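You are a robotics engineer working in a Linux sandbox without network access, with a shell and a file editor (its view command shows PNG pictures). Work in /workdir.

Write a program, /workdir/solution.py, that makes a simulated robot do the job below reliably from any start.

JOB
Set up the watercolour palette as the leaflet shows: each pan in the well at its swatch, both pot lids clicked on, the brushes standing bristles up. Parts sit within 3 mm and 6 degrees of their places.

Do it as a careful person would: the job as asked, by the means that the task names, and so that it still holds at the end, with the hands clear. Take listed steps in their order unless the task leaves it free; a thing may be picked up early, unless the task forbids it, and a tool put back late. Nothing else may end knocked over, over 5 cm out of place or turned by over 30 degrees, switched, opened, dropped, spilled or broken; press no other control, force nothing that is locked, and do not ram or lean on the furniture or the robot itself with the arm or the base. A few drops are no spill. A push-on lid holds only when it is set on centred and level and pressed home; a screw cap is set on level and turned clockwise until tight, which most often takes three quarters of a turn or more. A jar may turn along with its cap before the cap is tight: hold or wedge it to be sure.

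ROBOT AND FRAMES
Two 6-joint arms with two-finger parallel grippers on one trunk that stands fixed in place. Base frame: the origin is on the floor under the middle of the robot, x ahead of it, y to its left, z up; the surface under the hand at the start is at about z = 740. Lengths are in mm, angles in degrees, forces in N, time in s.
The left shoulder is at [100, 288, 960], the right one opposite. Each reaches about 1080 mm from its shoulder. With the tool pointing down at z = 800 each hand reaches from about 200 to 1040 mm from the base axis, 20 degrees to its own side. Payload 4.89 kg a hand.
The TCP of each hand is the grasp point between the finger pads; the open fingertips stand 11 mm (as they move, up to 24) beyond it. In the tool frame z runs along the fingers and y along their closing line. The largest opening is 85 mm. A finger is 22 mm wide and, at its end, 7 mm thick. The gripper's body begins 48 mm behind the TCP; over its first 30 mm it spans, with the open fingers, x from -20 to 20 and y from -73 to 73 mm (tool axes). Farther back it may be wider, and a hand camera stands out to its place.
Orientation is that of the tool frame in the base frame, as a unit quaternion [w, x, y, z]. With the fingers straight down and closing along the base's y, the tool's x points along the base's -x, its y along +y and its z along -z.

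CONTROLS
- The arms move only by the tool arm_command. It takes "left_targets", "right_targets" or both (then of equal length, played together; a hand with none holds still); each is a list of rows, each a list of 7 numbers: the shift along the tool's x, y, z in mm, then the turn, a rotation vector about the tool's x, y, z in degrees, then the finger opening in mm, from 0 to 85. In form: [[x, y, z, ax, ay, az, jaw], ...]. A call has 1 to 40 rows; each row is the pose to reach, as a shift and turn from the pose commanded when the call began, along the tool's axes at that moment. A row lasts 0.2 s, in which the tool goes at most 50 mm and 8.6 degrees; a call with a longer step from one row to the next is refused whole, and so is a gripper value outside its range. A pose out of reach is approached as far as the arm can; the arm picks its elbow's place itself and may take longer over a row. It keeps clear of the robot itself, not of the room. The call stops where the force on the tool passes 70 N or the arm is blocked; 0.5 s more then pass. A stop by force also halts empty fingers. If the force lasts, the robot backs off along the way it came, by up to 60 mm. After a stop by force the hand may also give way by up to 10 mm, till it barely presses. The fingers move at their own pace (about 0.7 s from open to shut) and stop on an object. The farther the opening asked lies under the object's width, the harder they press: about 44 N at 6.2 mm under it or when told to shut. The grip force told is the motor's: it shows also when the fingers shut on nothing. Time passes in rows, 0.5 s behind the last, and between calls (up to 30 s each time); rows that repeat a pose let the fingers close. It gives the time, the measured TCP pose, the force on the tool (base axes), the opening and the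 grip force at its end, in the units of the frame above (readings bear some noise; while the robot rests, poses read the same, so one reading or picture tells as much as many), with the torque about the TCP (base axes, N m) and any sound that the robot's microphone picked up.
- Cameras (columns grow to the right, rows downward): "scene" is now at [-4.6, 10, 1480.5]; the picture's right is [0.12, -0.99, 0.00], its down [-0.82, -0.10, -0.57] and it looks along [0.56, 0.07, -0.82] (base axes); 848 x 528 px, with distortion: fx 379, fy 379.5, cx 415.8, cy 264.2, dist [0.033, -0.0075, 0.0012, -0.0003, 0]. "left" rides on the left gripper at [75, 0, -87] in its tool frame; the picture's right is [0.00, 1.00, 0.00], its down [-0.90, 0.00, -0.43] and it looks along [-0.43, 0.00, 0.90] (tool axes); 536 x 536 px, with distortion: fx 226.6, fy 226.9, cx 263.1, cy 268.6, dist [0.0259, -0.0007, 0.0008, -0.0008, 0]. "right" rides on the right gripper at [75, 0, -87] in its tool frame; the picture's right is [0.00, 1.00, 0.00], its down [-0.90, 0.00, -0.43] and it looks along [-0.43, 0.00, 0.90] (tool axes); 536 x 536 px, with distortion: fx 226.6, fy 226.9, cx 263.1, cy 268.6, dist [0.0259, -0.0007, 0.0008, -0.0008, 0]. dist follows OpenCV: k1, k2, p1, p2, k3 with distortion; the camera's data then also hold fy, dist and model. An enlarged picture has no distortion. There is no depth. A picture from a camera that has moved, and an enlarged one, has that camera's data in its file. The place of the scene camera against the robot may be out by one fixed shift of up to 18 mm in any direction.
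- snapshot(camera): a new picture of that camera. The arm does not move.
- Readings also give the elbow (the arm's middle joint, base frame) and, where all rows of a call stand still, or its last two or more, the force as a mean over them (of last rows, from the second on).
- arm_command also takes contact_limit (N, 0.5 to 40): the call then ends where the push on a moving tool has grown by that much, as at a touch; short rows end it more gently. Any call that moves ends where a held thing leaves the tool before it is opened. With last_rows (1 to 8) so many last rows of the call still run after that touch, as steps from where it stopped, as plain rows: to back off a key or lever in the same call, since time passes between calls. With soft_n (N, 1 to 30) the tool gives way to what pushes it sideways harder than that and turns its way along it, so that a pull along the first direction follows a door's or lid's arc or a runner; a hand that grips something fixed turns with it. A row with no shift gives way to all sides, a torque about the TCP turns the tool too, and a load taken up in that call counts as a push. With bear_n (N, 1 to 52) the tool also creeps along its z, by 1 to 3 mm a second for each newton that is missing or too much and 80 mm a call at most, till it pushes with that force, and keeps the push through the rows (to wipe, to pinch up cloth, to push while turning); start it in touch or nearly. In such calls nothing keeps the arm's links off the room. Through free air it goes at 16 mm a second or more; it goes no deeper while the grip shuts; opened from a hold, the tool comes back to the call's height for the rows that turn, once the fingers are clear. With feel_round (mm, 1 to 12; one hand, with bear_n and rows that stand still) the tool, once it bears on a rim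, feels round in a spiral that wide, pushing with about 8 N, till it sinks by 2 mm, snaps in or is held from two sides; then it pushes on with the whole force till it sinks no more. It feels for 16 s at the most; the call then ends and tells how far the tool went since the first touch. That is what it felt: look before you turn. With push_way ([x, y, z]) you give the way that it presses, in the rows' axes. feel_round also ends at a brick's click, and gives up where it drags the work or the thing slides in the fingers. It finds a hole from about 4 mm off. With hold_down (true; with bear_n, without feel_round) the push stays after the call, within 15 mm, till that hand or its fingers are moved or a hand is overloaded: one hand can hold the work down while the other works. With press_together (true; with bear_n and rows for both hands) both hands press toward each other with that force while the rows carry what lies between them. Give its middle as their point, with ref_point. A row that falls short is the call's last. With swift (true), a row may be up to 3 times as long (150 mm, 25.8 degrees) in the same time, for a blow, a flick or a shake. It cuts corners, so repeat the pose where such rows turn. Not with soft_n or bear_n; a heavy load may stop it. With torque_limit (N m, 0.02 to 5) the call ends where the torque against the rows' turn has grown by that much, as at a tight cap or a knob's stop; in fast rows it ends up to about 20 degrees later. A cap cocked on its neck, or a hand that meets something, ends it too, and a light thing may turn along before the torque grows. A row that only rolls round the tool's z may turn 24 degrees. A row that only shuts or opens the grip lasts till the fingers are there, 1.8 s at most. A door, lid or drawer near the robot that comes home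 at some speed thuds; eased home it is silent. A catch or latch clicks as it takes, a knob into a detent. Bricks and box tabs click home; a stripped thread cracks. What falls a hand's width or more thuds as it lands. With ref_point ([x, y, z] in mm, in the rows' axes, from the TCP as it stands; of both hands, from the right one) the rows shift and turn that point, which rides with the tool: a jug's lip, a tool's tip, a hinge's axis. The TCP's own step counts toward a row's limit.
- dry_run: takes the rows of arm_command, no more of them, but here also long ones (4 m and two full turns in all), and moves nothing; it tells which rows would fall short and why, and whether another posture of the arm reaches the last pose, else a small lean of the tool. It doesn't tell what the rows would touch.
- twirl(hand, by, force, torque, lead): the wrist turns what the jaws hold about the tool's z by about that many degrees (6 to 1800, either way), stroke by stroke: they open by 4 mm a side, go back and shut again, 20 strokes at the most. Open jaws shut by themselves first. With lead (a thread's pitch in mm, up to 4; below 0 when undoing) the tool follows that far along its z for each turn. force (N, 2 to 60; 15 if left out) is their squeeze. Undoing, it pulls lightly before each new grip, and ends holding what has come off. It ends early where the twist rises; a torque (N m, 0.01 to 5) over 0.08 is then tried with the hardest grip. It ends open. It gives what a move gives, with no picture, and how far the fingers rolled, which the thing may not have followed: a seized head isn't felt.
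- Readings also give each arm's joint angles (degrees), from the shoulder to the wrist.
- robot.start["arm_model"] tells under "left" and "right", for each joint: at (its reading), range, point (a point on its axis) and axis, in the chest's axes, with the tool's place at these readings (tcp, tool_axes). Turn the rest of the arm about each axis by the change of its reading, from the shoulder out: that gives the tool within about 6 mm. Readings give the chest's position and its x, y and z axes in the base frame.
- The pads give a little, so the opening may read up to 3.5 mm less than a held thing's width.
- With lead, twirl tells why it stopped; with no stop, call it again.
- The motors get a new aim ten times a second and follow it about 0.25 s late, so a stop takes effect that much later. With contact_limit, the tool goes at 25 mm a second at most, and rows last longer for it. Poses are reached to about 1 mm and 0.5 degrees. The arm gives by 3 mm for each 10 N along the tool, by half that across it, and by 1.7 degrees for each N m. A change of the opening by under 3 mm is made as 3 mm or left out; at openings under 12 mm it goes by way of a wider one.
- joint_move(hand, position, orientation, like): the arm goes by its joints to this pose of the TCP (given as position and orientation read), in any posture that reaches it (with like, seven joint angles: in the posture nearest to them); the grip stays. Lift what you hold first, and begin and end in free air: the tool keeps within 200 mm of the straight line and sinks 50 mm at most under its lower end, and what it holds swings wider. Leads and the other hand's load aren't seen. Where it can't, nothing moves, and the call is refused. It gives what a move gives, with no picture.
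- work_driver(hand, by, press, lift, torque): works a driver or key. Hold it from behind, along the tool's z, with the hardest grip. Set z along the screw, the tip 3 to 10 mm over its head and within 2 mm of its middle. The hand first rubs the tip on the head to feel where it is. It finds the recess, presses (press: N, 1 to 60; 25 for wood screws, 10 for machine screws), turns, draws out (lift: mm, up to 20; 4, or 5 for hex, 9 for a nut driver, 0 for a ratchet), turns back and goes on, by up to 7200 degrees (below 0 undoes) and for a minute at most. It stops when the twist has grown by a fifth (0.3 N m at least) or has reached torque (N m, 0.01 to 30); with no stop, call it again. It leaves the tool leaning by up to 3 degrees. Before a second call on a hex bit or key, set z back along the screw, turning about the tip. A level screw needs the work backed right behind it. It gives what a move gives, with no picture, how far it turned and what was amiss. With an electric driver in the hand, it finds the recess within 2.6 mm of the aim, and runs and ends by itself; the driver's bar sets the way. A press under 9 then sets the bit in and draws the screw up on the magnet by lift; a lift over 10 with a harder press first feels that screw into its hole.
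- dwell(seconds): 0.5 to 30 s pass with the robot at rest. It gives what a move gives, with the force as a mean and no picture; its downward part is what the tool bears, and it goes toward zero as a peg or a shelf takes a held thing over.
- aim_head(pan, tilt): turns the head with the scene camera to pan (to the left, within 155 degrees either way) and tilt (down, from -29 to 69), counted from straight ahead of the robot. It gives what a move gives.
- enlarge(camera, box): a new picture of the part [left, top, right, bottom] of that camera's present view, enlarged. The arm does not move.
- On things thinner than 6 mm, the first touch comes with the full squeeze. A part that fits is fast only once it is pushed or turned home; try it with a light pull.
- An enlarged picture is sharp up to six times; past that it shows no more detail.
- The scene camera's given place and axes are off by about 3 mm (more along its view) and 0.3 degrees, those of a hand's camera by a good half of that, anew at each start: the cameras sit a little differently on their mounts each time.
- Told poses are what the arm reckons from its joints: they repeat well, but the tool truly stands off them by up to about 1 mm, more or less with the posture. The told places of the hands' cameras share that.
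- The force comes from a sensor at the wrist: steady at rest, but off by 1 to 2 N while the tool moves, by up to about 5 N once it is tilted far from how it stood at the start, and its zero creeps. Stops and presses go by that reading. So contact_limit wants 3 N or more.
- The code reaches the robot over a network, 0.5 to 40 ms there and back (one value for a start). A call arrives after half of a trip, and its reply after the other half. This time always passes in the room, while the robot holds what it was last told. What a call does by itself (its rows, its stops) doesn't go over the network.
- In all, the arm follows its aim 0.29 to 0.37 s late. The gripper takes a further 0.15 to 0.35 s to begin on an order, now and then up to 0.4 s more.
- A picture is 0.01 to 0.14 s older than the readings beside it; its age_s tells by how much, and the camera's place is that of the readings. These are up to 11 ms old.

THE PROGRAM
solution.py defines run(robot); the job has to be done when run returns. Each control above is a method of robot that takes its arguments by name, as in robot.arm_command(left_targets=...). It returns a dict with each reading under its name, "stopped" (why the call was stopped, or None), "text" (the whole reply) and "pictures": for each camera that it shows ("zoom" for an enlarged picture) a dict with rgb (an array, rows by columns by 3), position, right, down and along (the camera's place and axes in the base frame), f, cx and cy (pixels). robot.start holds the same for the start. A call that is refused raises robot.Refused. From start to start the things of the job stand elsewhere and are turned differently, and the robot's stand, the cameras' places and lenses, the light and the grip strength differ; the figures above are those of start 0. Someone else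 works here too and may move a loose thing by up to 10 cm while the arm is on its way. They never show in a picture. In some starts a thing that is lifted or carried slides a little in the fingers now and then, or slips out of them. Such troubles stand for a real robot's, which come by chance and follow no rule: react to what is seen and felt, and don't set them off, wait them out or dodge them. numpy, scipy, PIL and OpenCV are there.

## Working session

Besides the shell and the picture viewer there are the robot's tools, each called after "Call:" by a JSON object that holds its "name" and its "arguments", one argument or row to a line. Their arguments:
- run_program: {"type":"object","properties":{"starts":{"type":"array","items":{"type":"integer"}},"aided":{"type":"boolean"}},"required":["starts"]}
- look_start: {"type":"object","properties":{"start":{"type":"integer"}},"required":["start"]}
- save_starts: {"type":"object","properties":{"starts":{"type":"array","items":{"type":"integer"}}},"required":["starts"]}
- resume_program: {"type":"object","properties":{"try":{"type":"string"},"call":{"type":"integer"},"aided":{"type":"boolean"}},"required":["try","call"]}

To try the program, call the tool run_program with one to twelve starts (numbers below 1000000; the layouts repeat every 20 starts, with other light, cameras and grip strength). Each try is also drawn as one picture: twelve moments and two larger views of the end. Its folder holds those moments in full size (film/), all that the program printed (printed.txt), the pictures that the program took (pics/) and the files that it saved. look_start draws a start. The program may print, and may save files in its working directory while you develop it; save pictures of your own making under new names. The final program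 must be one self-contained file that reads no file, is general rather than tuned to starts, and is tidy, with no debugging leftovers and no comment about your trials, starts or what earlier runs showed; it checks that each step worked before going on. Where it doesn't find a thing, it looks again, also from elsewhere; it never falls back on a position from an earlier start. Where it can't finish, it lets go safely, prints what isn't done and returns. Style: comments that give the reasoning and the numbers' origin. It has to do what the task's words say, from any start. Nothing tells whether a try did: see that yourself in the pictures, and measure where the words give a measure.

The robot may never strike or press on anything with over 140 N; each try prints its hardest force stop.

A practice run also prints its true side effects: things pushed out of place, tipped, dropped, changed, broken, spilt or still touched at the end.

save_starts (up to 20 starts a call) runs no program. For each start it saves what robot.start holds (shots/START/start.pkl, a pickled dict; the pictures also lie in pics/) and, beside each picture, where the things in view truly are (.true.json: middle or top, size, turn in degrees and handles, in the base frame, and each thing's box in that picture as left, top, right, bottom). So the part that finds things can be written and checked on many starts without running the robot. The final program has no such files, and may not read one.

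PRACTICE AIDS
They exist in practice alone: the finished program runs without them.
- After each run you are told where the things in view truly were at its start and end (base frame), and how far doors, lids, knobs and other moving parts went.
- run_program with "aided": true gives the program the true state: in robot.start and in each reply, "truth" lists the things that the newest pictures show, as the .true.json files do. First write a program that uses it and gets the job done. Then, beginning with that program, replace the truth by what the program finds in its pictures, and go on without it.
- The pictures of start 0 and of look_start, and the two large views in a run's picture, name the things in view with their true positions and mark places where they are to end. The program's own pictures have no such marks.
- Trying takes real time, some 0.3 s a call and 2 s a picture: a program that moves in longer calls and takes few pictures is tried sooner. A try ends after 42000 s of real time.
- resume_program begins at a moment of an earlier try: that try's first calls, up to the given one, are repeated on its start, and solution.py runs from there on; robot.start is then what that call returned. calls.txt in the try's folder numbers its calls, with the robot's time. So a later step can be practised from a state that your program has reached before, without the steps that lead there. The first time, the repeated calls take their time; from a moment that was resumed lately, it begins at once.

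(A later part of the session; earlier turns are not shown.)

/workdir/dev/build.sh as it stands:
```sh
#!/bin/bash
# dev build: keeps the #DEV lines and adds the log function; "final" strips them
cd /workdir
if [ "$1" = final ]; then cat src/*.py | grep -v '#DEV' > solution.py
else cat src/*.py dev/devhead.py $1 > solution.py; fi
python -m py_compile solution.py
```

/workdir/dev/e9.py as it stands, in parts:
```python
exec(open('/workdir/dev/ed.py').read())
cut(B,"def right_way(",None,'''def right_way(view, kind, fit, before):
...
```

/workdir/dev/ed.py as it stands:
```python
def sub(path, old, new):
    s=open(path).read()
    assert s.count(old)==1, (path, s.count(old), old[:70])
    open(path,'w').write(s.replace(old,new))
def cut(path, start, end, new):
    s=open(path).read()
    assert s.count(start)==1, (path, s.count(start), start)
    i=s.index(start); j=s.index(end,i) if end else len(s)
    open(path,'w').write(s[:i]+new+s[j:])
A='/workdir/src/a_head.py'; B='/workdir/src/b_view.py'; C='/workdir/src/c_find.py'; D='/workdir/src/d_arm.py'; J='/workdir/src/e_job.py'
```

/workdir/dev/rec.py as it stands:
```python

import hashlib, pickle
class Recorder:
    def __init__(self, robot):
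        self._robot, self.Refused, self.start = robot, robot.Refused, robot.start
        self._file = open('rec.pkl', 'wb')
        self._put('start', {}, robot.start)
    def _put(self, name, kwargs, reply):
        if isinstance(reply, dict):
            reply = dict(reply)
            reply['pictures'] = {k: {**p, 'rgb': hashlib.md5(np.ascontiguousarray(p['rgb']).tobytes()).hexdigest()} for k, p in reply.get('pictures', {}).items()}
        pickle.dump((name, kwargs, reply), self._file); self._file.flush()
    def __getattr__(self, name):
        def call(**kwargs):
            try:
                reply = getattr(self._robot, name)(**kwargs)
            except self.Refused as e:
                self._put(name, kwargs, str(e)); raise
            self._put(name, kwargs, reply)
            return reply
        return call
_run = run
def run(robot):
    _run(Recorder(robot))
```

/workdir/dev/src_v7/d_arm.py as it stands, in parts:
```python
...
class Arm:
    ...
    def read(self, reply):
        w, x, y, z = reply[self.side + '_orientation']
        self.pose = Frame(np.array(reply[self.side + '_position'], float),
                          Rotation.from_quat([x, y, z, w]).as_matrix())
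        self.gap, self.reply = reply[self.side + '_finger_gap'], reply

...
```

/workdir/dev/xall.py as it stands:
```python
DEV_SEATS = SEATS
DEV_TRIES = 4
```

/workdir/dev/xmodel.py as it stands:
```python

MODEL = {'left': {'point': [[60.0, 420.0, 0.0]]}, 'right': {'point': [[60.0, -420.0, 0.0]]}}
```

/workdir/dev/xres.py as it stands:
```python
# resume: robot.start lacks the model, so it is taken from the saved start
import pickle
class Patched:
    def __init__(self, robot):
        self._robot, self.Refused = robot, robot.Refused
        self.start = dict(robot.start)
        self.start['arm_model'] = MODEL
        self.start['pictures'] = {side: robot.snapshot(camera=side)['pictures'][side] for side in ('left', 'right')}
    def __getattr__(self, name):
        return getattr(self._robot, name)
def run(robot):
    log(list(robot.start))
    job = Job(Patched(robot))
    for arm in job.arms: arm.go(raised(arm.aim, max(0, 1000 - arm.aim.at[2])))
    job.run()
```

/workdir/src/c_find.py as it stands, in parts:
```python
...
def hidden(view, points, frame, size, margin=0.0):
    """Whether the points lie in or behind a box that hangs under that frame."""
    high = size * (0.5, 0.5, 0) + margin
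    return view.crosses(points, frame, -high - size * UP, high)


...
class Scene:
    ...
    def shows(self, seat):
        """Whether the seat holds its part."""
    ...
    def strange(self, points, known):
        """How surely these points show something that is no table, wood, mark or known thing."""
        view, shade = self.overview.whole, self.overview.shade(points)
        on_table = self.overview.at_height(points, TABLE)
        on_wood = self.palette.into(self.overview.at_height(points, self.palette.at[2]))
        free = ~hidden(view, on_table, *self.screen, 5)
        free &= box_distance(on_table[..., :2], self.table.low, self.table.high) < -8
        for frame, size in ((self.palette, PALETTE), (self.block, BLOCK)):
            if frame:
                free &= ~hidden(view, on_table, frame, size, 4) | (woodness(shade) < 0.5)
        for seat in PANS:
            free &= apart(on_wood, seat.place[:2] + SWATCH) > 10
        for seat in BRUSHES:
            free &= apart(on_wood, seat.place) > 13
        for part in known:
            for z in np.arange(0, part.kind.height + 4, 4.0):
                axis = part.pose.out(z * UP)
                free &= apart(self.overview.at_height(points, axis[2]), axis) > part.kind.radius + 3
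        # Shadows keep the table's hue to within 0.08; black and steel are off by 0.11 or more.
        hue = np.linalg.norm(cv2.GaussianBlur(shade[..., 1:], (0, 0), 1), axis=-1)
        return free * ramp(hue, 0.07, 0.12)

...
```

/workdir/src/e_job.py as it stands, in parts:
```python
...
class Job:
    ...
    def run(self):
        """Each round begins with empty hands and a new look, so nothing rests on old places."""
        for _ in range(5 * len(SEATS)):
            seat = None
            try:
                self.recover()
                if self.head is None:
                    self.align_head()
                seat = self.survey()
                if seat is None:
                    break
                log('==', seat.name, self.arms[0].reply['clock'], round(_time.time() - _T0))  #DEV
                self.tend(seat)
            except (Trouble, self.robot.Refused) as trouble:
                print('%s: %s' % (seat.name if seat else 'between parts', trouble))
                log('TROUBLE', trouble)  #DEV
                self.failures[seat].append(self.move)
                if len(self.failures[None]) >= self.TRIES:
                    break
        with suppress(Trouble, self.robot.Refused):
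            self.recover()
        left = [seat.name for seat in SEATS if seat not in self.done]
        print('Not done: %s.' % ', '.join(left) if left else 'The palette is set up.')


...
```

Call:
{"name": "resume_program", "arguments": {
  "try": "runs/033_start19",
  "call": 702
}}

```text
start 19: the program ran to its end; ended at 2079 s after 1618 calls; force stops 0; side effects: none; picture: runs/034_start19/film.png
truly, at the start (base frame, mm): wooden palette middle [658.0, 158.0, 751.0], turned -86.0 degrees; deep white pan middle [557.0, 462.0, 746.0], turned -70.0 degrees; deep silver pan middle [425.0, 152.0, 746.0], turned 19.0 degrees; deep gold pan middle [508.0, 268.0, 746.0], turned 18.0 degrees; deep copper pan middle [706.0, 390.0, 746.0], turned 165.0 degrees; deep bronze pan middle [517.0, 99.0, 746.0], turned 109.0 degrees; deep red pan middle [563.0, 562.0, 746.0], turned -51.0 degrees; deep pink pan middle [451.0, 281.0, 746.0], turned -83.0 degrees; deep purple pan middle [633.0, 423.0, 746.0], turned -111.0 degrees; deep blue pan middle [485.0, 192.0, 746.0], turned 155.0 degrees; deep teal pan middle [479.0, 337.0, 746.0], turned -83.0 degrees; deep green pan middle [432.0, 504.0, 746.0], turned 116.0 degrees; deep black pan middle [687.0, 488.0, 746.0], turned 11.0 degrees; steel water pot middle [676.0, -45.0, 757.0], turned -79.0 degrees; steel water pot middle [616.0, -33.0, 757.0], turned -94.0 degrees; mixing dish middle [567.0, -181.0, 748.0], turned -86.0 degrees
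truly, at the end (base frame, mm): wooden palette middle [658.0, 158.0, 751.0], turned -86.0 degrees; deep white pan middle [706.0, 285.0, 763.0], turned -94.0 degrees; deep silver pan middle [710.0, 236.0, 763.0], turned -30.0 degrees; deep gold pan middle [714.0, 189.0, 763.0], turned -54.0 degrees; deep copper pan middle [717.0, 141.0, 763.0], turned 163.0 degrees; deep bronze pan middle [652.0, 280.0, 763.0], turned 63.0 degrees; deep red pan middle [656.0, 233.0, 763.0], turned -51.0 degrees; deep pink pan middle [660.0, 184.0, 763.0], turned -155.0 degrees; deep purple pan middle [664.0, 137.0, 763.0], turned -171.0 degrees; deep blue pan middle [599.0, 276.0, 763.0], turned -176.0 degrees; deep teal pan middle [602.0, 228.0, 763.0], turned -143.0 degrees; deep green pan middle [606.0, 180.0, 763.0], turned 44.0 degrees; deep black pan middle [609.0, 132.0, 763.0], turned -69.0 degrees; steel water pot middle [717.0, 90.0, 774.0], turned -94.0 degrees; steel water pot middle [722.0, 39.0, 774.0], turned -84.0 degrees; mixing dish middle [624.0, 77.0, 765.0], turned -43.0 degrees
black pan: it is not where it was seen
black pan: it is not where it was seen
black pan: it is not where it was seen
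inner pot: it is not where it was seen
inner pot: it is not where it was seen
inner pot: it is not where it was seen
inner pot: it is not where it was seen
inner pot: it is not where it was seen
inner pot: it is not where it was seen
outer pot: it is not where it was seen
outer pot: it is not where it was seen
outer pot: it is not where it was seen
outer pot: it is not where it was seen
outer pot: no hand has room to look at it
outer pot: no hand has room to look at it
red brush: it is hemmed in
red brush: it is hemmed in
inner pot: it is not where it was seen
inner pot: it is not where it was seen
inner pot: it is not where it was seen
inner pot: it is not where it was seen
inner pot: it is not where it was seen
inner pot: it is not where it was seen
outer pot: it is not where it was seen
outer pot: it is not where it was seen
outer pot: it is not where it was seen
outer pot: no hand has room to look at it
outer pot: no hand has room to look at it
outer pot: it is not where it was seen
Not done: inner pot, outer pot, inner lid, outer lid.
```

```bash
cd /workdir && grep -n "^== black" -A400 runs/034_start19/log.txt | grep -v "brush cost\|DRY\|route\|survey palette\|-cost" | cut -c1-190 | head -60; echo ......; grep -n "^== red brush" -A400 runs/034_start19/log.txt | grep -v "brush cost\|DRY\|route\|survey palette\|-cost" | cut -c1-190 | head -60
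```

```text
114:== black pan 949.3 792
115-plan left lean -33 yaw [96.] cost 4.87 from [676.   -0.5 740. ] 0 0 to None
117-  located [663.77  -6.56 747.82] off [-12.23  -6.06   7.82] [40.79  0.37 66.  ]
118-TROUBLE it is not where it was seen
122-strays [([661.0, 217.0], 0.17), ([676.0, -0.0], 0.19)]
123:== black pan 973.5 827
124-plan left lean 33 yaw [-84.] cost 5.24 from [676.   -0.5 740. ] 0 0 to None
126-  located [676.17   8.38 767.82] off [ 0.17  8.88 27.82] [88.14  0.55 66.  ]
128-plan left lean -40 yaw [-90. -24.] cost 1.7 from [676.17   8.38 767.82] 88 -90 to [676. -77. 740.]
130-  located [682.54   7.38 752.47] off [  6.36  -1.   -15.35] [ 90.11   0.41 168.  ]
131-TROUBLE it is not where it was seen
135-strays [([658.0, 218.0], 0.18), ([676.0, -0.0], 0.18)]
136:== black pan 1011.0 874
137-plan left lean -33 yaw [96.] cost 6.5 from [676.   -0.5 740. ] 0 0 to None
139-  located [664.75 -11.6  757.1 ] off [-11.25 -11.1   17.1 ] [38.21  0.41 66.  ]
140-TROUBLE it is not where it was seen
144-strays [([660.0, 217.0], 0.18), ([674.0, -0.0], 0.06)]
145:== black pan 1034.0 904
146-plan right lean -33 yaw [96. 72.] cost 3.86 from [639.71 211.34 762.  ] 0 0 to [610.38 133.41 757.5 ]
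148-  palette [657.52 158.18 765.87] [-85.54   0.11   0.88 614.  ]
150-  palette [657.34 157.47 765.34] [-85.54   0.09   0.91 638.  ]
152-  palette [658.03 157.24 765.25] [-85.52   0.21   0.81 424.  ]
153-calibrated right [ 0.12 -1.38  3.42 -0.08  0.04  0.02 -0.53 -1.34  0.06] 1.71
155-  rim 1.23
156-  located [632.09 223.61 777.48] off [-7.62 12.27 15.48] [ 91.01   0.84 166.  ]
158-plan left lean 110 yaw [62. 60.] cost 6.39 from [632.09 223.61 777.48] 91 -118 to [484.  228.2 756.5]
160-  located [632.28 223.44 778.26] off [ 0.18 -0.17  0.78] [91.09  0.94 66.  ]
161-  down [0.09 0.58 0.11] None
162-  gripped 32.8 38.2 [0.7, -0.3, -0.2]
165-plan right lean 50 yaw [60. 72.] cost 1.33 from [484.26 228.73 756.29] 90 -120 to [481.  43. 740.]
167-  rim 1.38
168-  located [481.64 228.3  756.72] off [-2.62 -0.44  0.43] [ 90.01   0.99 165.  ]
169-  down [-0.55  0.75  0.89] None
170-  gripped 32.8 37.9 [-0.6, -3.2, -2.3]
173-plan right lean 0 yaw [36. 60.] cost 1.2 from [480.33  42.92 740.33] 0 173 to [609.88 132.02 757.5 ]
175-  rim 1.38
176-  located [480.35  43.01 739.97] off [ 0.02  0.09 -0.36] [  0.12   0.99 164.  ]
177-  down [-0.24 -0.11 -0.57] None
178-  gripped 32.8 34.3 [-0.5, -0.2, 0.3]
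180-  held [-0.64  0.15 28.34] moved [ 0.03  0.34 -0.41] [  0.28   0.88 141.  ]
181-  palette [657.87 158.16 761.92] [-85.53   0.19   0.84 137.  ]
182-  lowered [ 0.22 -0.11  0.9 ] [ 0.07 -0.07 -0.1 ] [-0.1, 0.2, -0.5]
183-  palette [657.96 158.28 761.66] [-85.49   0.13   0.87 161.  ]
184-  check [ 0.44 -0.26 -0.1 ] [  0.12   0.05   0.93 128.  ]
186-  SHORT [0.7 1.5 2.1] [0.4, -0.5, -0.1]
189-== dish 1090.9 1017
190-plan left lean 0 yaw [-12.] cost 0.7 from [624.6   78.36 757.5 ] 0 0 to None
192-  palette [658.94 159.34 762.08] [-85.52   0.06   0.91 221.  ]
193-  uneven 0.105
194-  check [-0.14  0.56  0.06] [  0.22  82.92   0.94 128.  ]
198-== inner pot 1158.7 1029
199-plan left lean 0 yaw [-36.] cost 2.69 from [718.09  90.7  757.5 ] 0 0 to None
201-  palette [659.05 159.06 762.06] [-85.54   0.12   0.85 120.  ]
202-  uneven 0.024
203-  check [-1.57  3.16 35.04] [177.11 -37.77   0.19 122.  ]
205-plan left lean 0 yaw [-38. -36.] cost 6.49 from [718.09  90.7  757.5 ] 0 0 to [718.56  90.49 757.39]
207-  located [717.75  91.23 766.7 ] off [-0.34  0.53  9.2 ] [ 13.5    0.32 177.  ]
208-TROUBLE it is not where it was seen
212-strays [([666.0, -0.0], 0.49)]
213-== inner pot 1186.9 1062
......
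327:== red brush 1493.3 1484
328-plan right lean -90 yaw [-0.] cost 1.44 from [616.85  -3.5  745.  ] 90 0 to None
330-  located [612.96  -4.73 743.81] off [-3.89 -1.23 -1.19] [ 88.93   0.69 124.  ]
332-nudge right [677.94  -3.7  751.23] [ -0. -35.   0.] 0.87 17
334-  SHORT [ 1.46 -1.84 -0.61] [0.3, 0.5, 0.7]
335-  at [-0.24  0.96 -1.21] [2.2, 0.3, 3.4]
336-  to [ -0.34 -34.14  -1.91] [1.2, 0.2, 0.2] None
337-TROUBLE it is hemmed in
339-  SHORT [-0.4  1.8  1.2] [-0.3, 0.0, 0.2]
342-stripe [658.   -9.5 745. ] 0.0 0.8707678
343:== red brush 1493.3 1543
344-plan left lean -90 yaw [-0.] cost 1.37 from [613.85  -9.5  745.  ] 90 0 to None
346-  located [613.83  -8.77 743.79] off [-0.02  0.73 -1.21] [ 89.08   0.73 124.  ]
348-nudge left [678.82  -9.05 750.88] [  9.06 -33.81   0.  ] 0.67 17
350-  at [ 0.2   0.63 -0.95] [-1.8, 0.1, 4.6]
351-  to [  8.8  -33.87  -3.55] [-0.9, 0.8, -0.8] None
352-TROUBLE it is hemmed in
356-stripe [661. -17. 745.] 0.0 0.85968244
357:== red brush 1569.9 1601
358-plan right lean -90 yaw [-0. -0.] cost 3.87 from [616.85 -17.   745.  ] 90 0 to [626. -77. 745.]
360-  located [612.85 -19.71 743.8 ] off [-4.   -2.71 -1.2 ] [ 88.97   0.73 124.  ]
361-  down [-0.38 -0.63 -0.87] None
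362-  gripped 10.0 19.8 [-0.2, 0.3, -0.6]
365-plan right lean -52 yaw [ 0. 12.] cost 3.23 from [625.63 -77.18 745.09] 90 0 to [660.87  27.06 744.  ]
367-  located [624.47 -77.4  743.81] off [-1.15 -0.23 -1.28] [ 88.98   0.85 124.  ]
368-  down [-0.03 -0.31  0.03] None
369-  gripped 9.5 20.1 [-0.8, 0.4, -0.4]
371-  held [48.55  0.35 67.48] moved [-0.06  0.34  0.46] [ 0.28  0.61 71.  ]
372-  palette [658.84 158.08 762.44] [-85.53   0.16   0.73 181.  ]
373-  lowered [-0.18  0.63 -1.05] [ 0.01  0.33 -0.79] [1.3, -3.8, -0.1]
374-  palette [658.81 158.05 762.16] [-85.58   0.19   0.71 180.  ]
375-  check [-0.12 -0.01 -0.  ] [  0.43 -27.88   0.88  81.  ]
379-== blue brush 1569.9 1685
380-plan right lean -25 yaw [24. 24.] cost 0.68 from [527.94 -98.87 746.99] 0 0 to [608.71  23.03 744.  ]
382-  located [526.43 -99.84 746.99] off [-1.51 -0.97 -0.  ] [ 0.05  0.73 81.  ]
383-  down [-0.11 -0.34 -0.53] None
384-  gripped 10.0 21.5 [-0.7, -2.0, -1.4]
386-  held [30.67 -0.07 77.41] moved [ 0.06 -0.05 -0.21] [ 0.05  0.99 69.  ]
387-  palette [657.92 157.94 761.79] [-85.48   0.1    0.92 285.  ]
388-  lowered [-0.44 -0.14  1.27] [-0.67 -0.52  1.47] [0.4, -2.1, -1.0]
389-  palette [658.38 157.99 761.93] [-85.51   0.13   0.84 315.  ]
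390-  check [-0.09  0.02 -0.  ] [   0.23 -138.09    0.81   81.  ]
394:== red brush 1569.9 1730
395-plan left lean -25 yaw [-36.] cost 1.05 from [660.55  27.   744.  ] 0 0 to None
397-  palette [659.71 158.86 761.98] [-85.55   0.16   0.67 176.  ]
398-  check [-0.18  0.22 -0.  ] [  0.13 -49.12   0.83  81.  ]
402-== inner pot 1683.3 1741
403-plan right lean 0 yaw [48.] cost 3.04 from [718.18  90.64 757.5 ] 0 0 to None
405-  palette [657.93 157.69 761.92] [-85.52   0.2    0.76 140.  ]
406-  uneven 0.043
407-  check [ 3.07 -3.79 35.02] [177.54 146.15   0.23 121.  ]
409-plan right lean 0 yaw [70. 72.] cost 7.06 from [718.18  90.64 757.5 ] 0 0 to [717.47  89.12 757.74]
411-  located [713.48 100.76 758.75] off [-4.7  10.12  1.25] [70.28  0.39 88.  ]
412-TROUBLE it is not where it was seen
416-strays []
418-strays [([442.0, 541.0], 1.0), ([442.0, 542.0], 1.0), ([442.0, 544.0], 1.0), ([442.0, 546.0], 1.0), ([442.0, 547.0], 1.0), ([442.0, 548.0], 1.0), ([442.0, 550.0], 1.0), ([442.0, 552.0], 
419-== inner pot 1723.1 1789
420-plan left lean -25 yaw [120. 120.] cost 6.96 from [442. 541. 740.] 0 0 to [717.9   90.58 757.5 ]
422-  located [431.3  554.76 758.85] off [-10.7   13.76  18.85] [48.83  0.27 88.  ]
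423-TROUBLE it is not where it was seen
```

View /workdir/runs/034_start19/film.png

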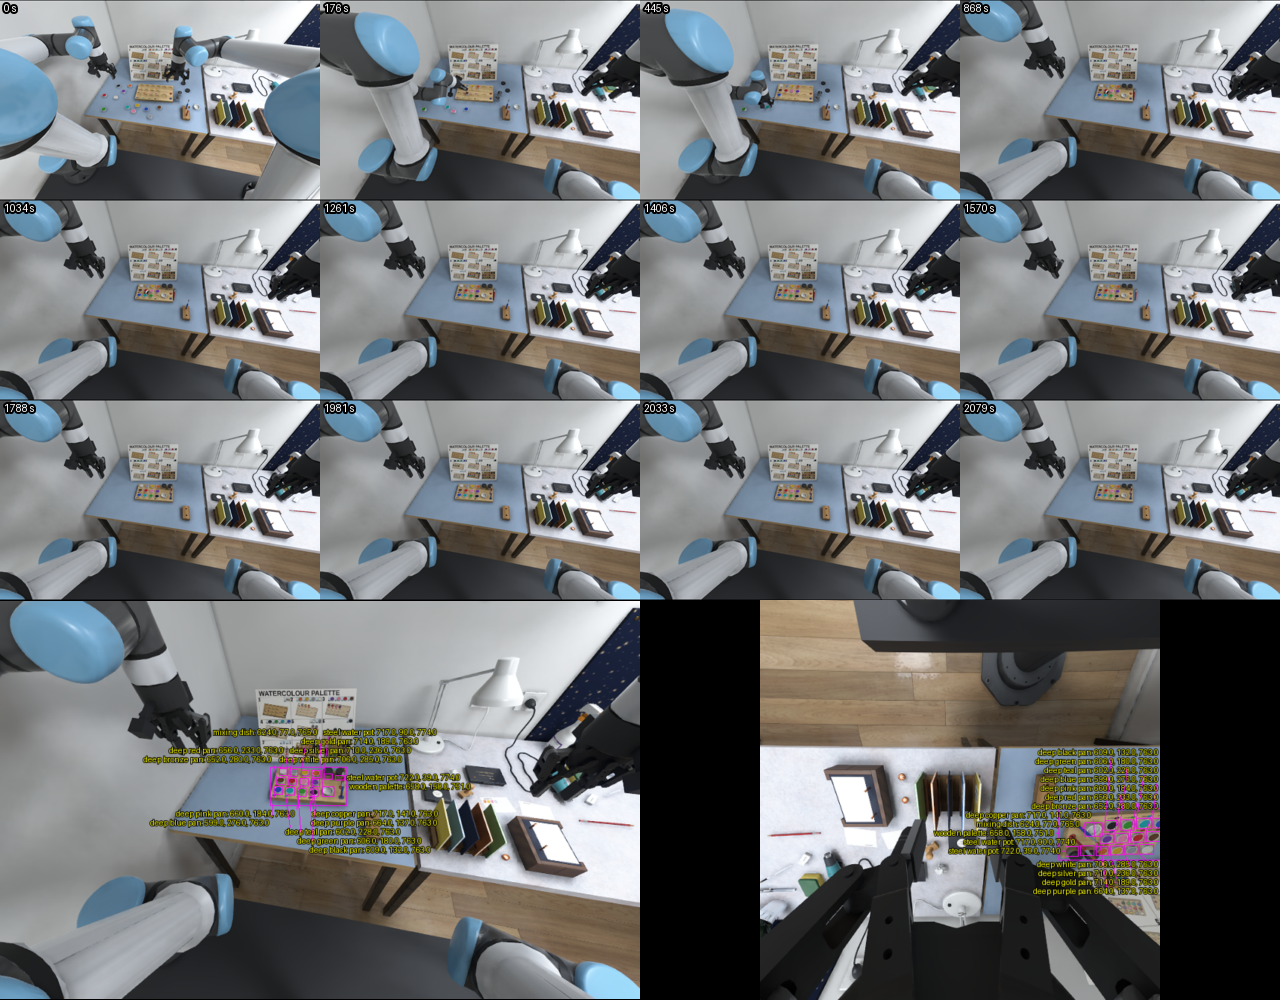

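```bash
cd /workdir && cat > /tmp/e.py <<'EOF'
exec(open('/workdir/dev/ed.py').read())
sub(C,"        free = ~hidden(view, on_table, *self.screen, 5)\n","        free = view.shows(points) & ~hidden(view, on_table, *self.screen, 5)\n")
EOF
python /tmp/e.py; dev/build.sh "dev/xmodel.py dev/xres.py"; sed -n 541,546p runs/030_start3/calls.txt; cp -r src dev/src_v8
```

```text
541 881.4 s arm_command
542 883.9 s dwell
543 885.4 s arm_command
544 889.5 s arm_command
545 889.5 s snapshot
546 889.5 s enlarge
```

Call:
{"name": "resume_program", "arguments": {
  "try": "runs/030_start3",
  "call": 544
}}

```text
start 3: the program ran to its end; ended at 1659 s after 875 calls; force stops 0; side effects: none; picture: runs/035_start3/film.png
truly, at the start (base frame, mm): wooden palette middle [690.0, 123.0, 751.0], turned -90.0 degrees; deep white pan middle [657.0, 393.0, 746.0], turned -57.0 degrees; deep silver pan middle [497.0, 217.0, 746.0], turned 81.0 degrees; deep gold pan middle [457.0, 290.0, 746.0], turned 157.0 degrees; deep copper pan middle [795.0, 308.0, 746.0], turned -85.0 degrees; deep bronze pan middle [471.0, -41.0, 746.0], turned 74.0 degrees; deep red pan middle [784.0, 471.0, 746.0], turned 69.0 degrees; deep pink pan middle [545.0, 159.0, 746.0], turned -179.0 degrees; deep purple pan middle [716.0, 358.0, 746.0], turned -81.0 degrees; deep blue pan middle [536.0, 76.0, 746.0], turned 62.0 degrees; deep teal pan middle [554.0, 335.0, 746.0], turned 15.0 degrees; deep green pan middle [631.0, 519.0, 746.0], turned -121.0 degrees; deep black pan middle [773.0, 394.0, 746.0], turned 64.0 degrees; steel water pot middle [838.0, -106.0, 757.0], turned -120.0 degrees; steel water pot middle [542.0, 6.0, 757.0], turned -45.0 degrees; mixing dish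 middle [576.0, -203.0, 748.0], turned 86.0 degrees
truly, at the end (base frame, mm): wooden palette middle [690.0, 123.0, 751.0], turned -90.0 degrees; deep white pan middle [749.0, 245.0, 763.0], turned -93.0 degrees; deep silver pan middle [749.0, 197.0, 763.0], turned 102.0 degrees; deep gold pan middle [748.0, 148.0, 763.0], turned 84.0 degrees; deep copper pan middle [748.0, 101.0, 763.0], turned -156.0 degrees; deep bronze pan middle [694.0, 245.0, 763.0], turned 98.0 degrees; deep red pan middle [695.0, 197.0, 763.0], turned -2.0 degrees; deep pink pan middle [694.0, 148.0, 763.0], turned 180.0 degrees; deep purple pan middle [694.0, 101.0, 763.0], turned -113.0 degrees; deep blue pan middle [640.0, 245.0, 763.0], turned 158.0 degrees; deep teal pan middle [640.0, 197.0, 763.0], turned -57.0 degrees; deep green pan middle [641.0, 149.0, 763.0], turned -146.0 degrees; deep black pan middle [640.0, 101.0, 763.0], turned 76.0 degrees; steel water pot middle [744.0, -1.0, 774.0], turned 124.0 degrees; steel water pot middle [744.0, 49.0, 774.0], turned -9.0 degrees; mixing dish middle [650.0, 45.0, 765.0], turned 178.0 degrees
outer pot: it is hemmed in
outer pot: it is hemmed in
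outer pot: it is hemmed in
outer pot: it is hemmed in
The palette is set up.
```

```bash
cd /workdir; grep -n "^== red pan" -A22 runs/035_start3/log.txt | grep -v "brush cost\|DRY\|route\|survey palette\|-cost" | cut -c1-190 | head -30; echo ......; grep -n "^== outer pot" -A100 runs/035_start3/log.txt | grep -v "brush cost\|DRY\|route\|survey palette\|-cost\|uneven" | cut -c1-190 | head -60
```

```text
59:== red pan 957.6 693
60-plan left lean -17 yaw [60. 60.] cost 2.26 from [763. 428. 740.] 0 0 to [693.71 197.8  757.5 ]
62-  located [769.19 429.49 756.73] off [ 6.19  1.49 16.73] [ 90.01   0.9  167.  ]
64-plan left lean 50 yaw [ 20. -24.] cost 1.29 from [769.19 429.49 756.73] 90 -160 to [634. 411. 740.]
66-  located [768.8  429.86 756.45] off [-0.39  0.36 -0.28] [ 90.1    0.96 165.  ]
67-  down [ 0.04 -0.06  0.2 ] None
68-  gripped 32.8 19.2 [0.2, 0.6, 2.5]
71-plan left lean -9 yaw [72. 60.] cost 1.81 from [634.36 411.16 740.74] 0 -103 to [693.71 197.8  757.5 ]
73-  located [632.96 411.75 740.37] off [-1.4   0.59 -0.37] [  0.13   0.99 165.  ]
74-  down [-0.06  0.29  0.05] None
75-  gripped 32.8 18.3 [0.1, -0.1, 1.3]
77-  held [ 5.24  0.38 29.49] moved [-0.41  0.05  0.08] [  0.44   0.84 142.  ]
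78-  palette [689.01 123.5  762.  ] [-89.99   0.08   0.81 350.  ]
79-  lowered [-0.03  0.33  1.26] [-0.43  0.23  0.46] [-0.2, -0.4, 0.6]
80-  palette [689.03 123.59 761.99] [-90.01   0.07   0.81 329.  ]
81-  check [-0.21  0.57 -0.02] [   0.12 -102.93    0.92  128.  ]
......
172:== outer pot 1102.0 896
173-plan left lean 0 yaw [  0. -72.] cost 1.33 from [814.   55.5 740. ] 0 0 to [743.43  -0.34 757.5 ]
175-  located [805.16  69.15 758.36] off [-8.84 13.65 18.36] [89.62  0.88 88.  ]
177-nudge left [798.43  53.54 776.59] [  9.06 -33.81   0.  ] 0.06 0
179-  at [ 0.67  0.76 -1.59] [-0.1, 0.3, 1.6]
180-  to [ 10.27 -33.14  -2.09] [-0.2, 0.5, 0.6] None
181-TROUBLE it is hemmed in
185-strays [([814.0, 51.0], 0.6)]
186:== outer pot 1187.5 956
187-plan right lean -9 yaw [ 0. 72.] cost 1.65 from [814.  51. 740.] 0 0 to [743.32  -0.31 757.5 ]
189-  located [794.88  32.22 758.  ] off [-19.12 -18.78  18.  ] [90.09  0.9  86.  ]
191-nudge left [801.53  47.86 776.  ] [  9.06 -33.81   0.  ] 0.06 0
193-  at [-0.13 -0.26 -1.8 ] [-1.4, 1.2, 4.7]
194-  to [  9.87 -32.66  -1.5 ] [-1.0, 2.8, 6.9] None
195-TROUBLE it is hemmed in
199-strays [([808.0, 18.0], 0.79)]
200:== outer pot 1227.7 1009
201-plan left lean 9 yaw [-168.  -96.] cost 2.2 from [808.  18. 740.] 0 0 to [743.28  -0.34 757.5 ]
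203-  located [817.5   31.34 757.86] off [ 9.5  13.34 17.86] [89.82  0.91 88.  ]
205-nudge right [810.9   15.68 775.97] [ -0. -35.   0.] 0.05 0
207-  at [ 0.6  -0.88 -0.57] [-0.1, 0.5, 4.4]
208-  to [  1.   -34.88  -0.47] [1.2, 1.5, 3.8] None
209-TROUBLE it is hemmed in
213-strays [([810.0, -15.0], 0.8)]
214:== outer pot 1253.7 1070
215-plan right lean -9 yaw [36. 72.] cost 2.05 from [809.5 -15.  740. ] 0 0 to [743.34  -0.32 757.5 ]
218-  located [804.52 -35.32 758.17] off [ -4.98 -20.32  18.17] [ 89.86   0.89 119.  ]
220-nudge right [811.09 -19.64 776.26] [ -0. -35.   0.] 0.05 0
222-  at [ 0.01 -0.56 -0.86] [0.0, -0.4, 3.6]
223-  to [  0.01 -34.86  -0.86] [0.5, 2.0, 4.8] None
224-TROUBLE it is hemmed in
228-strays [([814.0, -51.0], 0.78)]
229:== outer pot 1253.7 1126
230-plan left lean -9 yaw [-36. -72.] cost 2.57 from [814. -51. 740.] 0 0 to [743.32  -0.33 757.5 ]
232-  SHORT [-1.71 -0.99 -1.34] [-1.4, 1.3, 1.2]
233-  located [803.95 -69.19 757.92] off [-10.05 -18.19  17.92] [89.73  0.79 88.  ]
235-plan right lean -110 yaw [68. 60.] cost 3.34 from [803.95 -69.19 757.92] 90 68 to [520.5  156.28 758.  ]
238-  located [804.31 -69.59 757.95] off [ 0.36 -0.39  0.02] [ 89.81   0.82 119.  ]
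239-  down [ 0.19 -0.53 -0.75] None
240-  gripped 35.1 18.4 [0.7, 0.6, 0.2]
243-  SHORT [-1.7  0.6 -0.9] [0.8, 0.8, -0.7]
244-plan left lean 50 yaw [-120. -120.] cost 2.69 from [520.82 156.05 758.07] 90 60 to [529. 156. 740.]
247-  located [520.71 156.4  757.79] off [-0.11  0.35 -0.28] [ 90.06   0.92 187.  ]
248-  down [-0.07  0.68 -0.21] None
249-  gripped 35.1 19.1 [-1.3, 0.8, 0.0]
252-plan left lean 0 yaw [-36. -72.] cost 1.51 from [529.58 156.71 740.49] 0 -40 to [743.32  -0.33 757.5 ]
255-  located [529.82 157.4  740.01] off [ 0.24  0.69 -0.48] [  0.06   0.85 185.  ]
256-  down [-0.72  0.4  -0.33] None
257-  gripped 35.5 19.2 [-0.5, 0.8, 0.6]
259-  held [-0.6   0.56 36.18] moved [0.44 0.45 0.2 ] [  0.25   0.88 154.  ]
260-  palette [689.66 123.74 762.36] [-89.97   0.12   1.    82.  ]
261-  lowered [-0.3   0.1   0.67] [-0.09  0.2  -0.33] [-0.5, 1.1, 0.0]
262-  palette [689.53 123.68 762.5 ] [-89.96   0.26   1.    96.  ]
263-  check [-0.13  0.   -0.3 ] [  0.32 130.59   0.85 128.  ]
267-== inner lid 1434.1 1240
268-plan right lean 0 yaw [12. 48.] cost 1.97 from [ 744.89 -184.25  740.  ] 0 0 to [743.73  50.74 782.5 ]
270-  located [ 747.46 -183.11  739.55] off [ 2.56  1.14 -0.45] [ 0.18  0.9  97.  ]
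271-  down [0.74 0.11 1.09] None
272-  gripped 41.0 19.0 [0.5, 0.5, -0.2]
274-  slid? 0.8 [ 0.66  0.28 26.33] 0.2 0.8
```

```bash
cd /workdir && cat > /tmp/e.py <<'EOF'
exec(open('/workdir/dev/ed.py').read())
sub(J,"""            except (Trouble, self.robot.Refused) as trouble:
""","""            # A ValueError comes from a picture that leaves a fit with nothing to work on.
            except (Trouble, ValueError, self.robot.Refused) as trouble:
""")
EOF
python /tmp/e.py; dev/build.sh "dev/xall.py dev/rec.py"; cat dev/tr.sh; du -sh runs; df -h /workdir | tail -1
```

```text
#!/bin/bash
# show the blocks of a run's log that end in trouble
for d in "$@"; do echo "##### $d"; awk '/^==/{blk=$0; next} /^survey|^filled|^brush cost|route|  palette/{next} {blk=blk"\n"$0} /^TROUBLE/{print blk}' $d/log.txt | cut -c1-220; done
7.0G	runs
/dev/vda        252G  8.5G   73G  11% /
```

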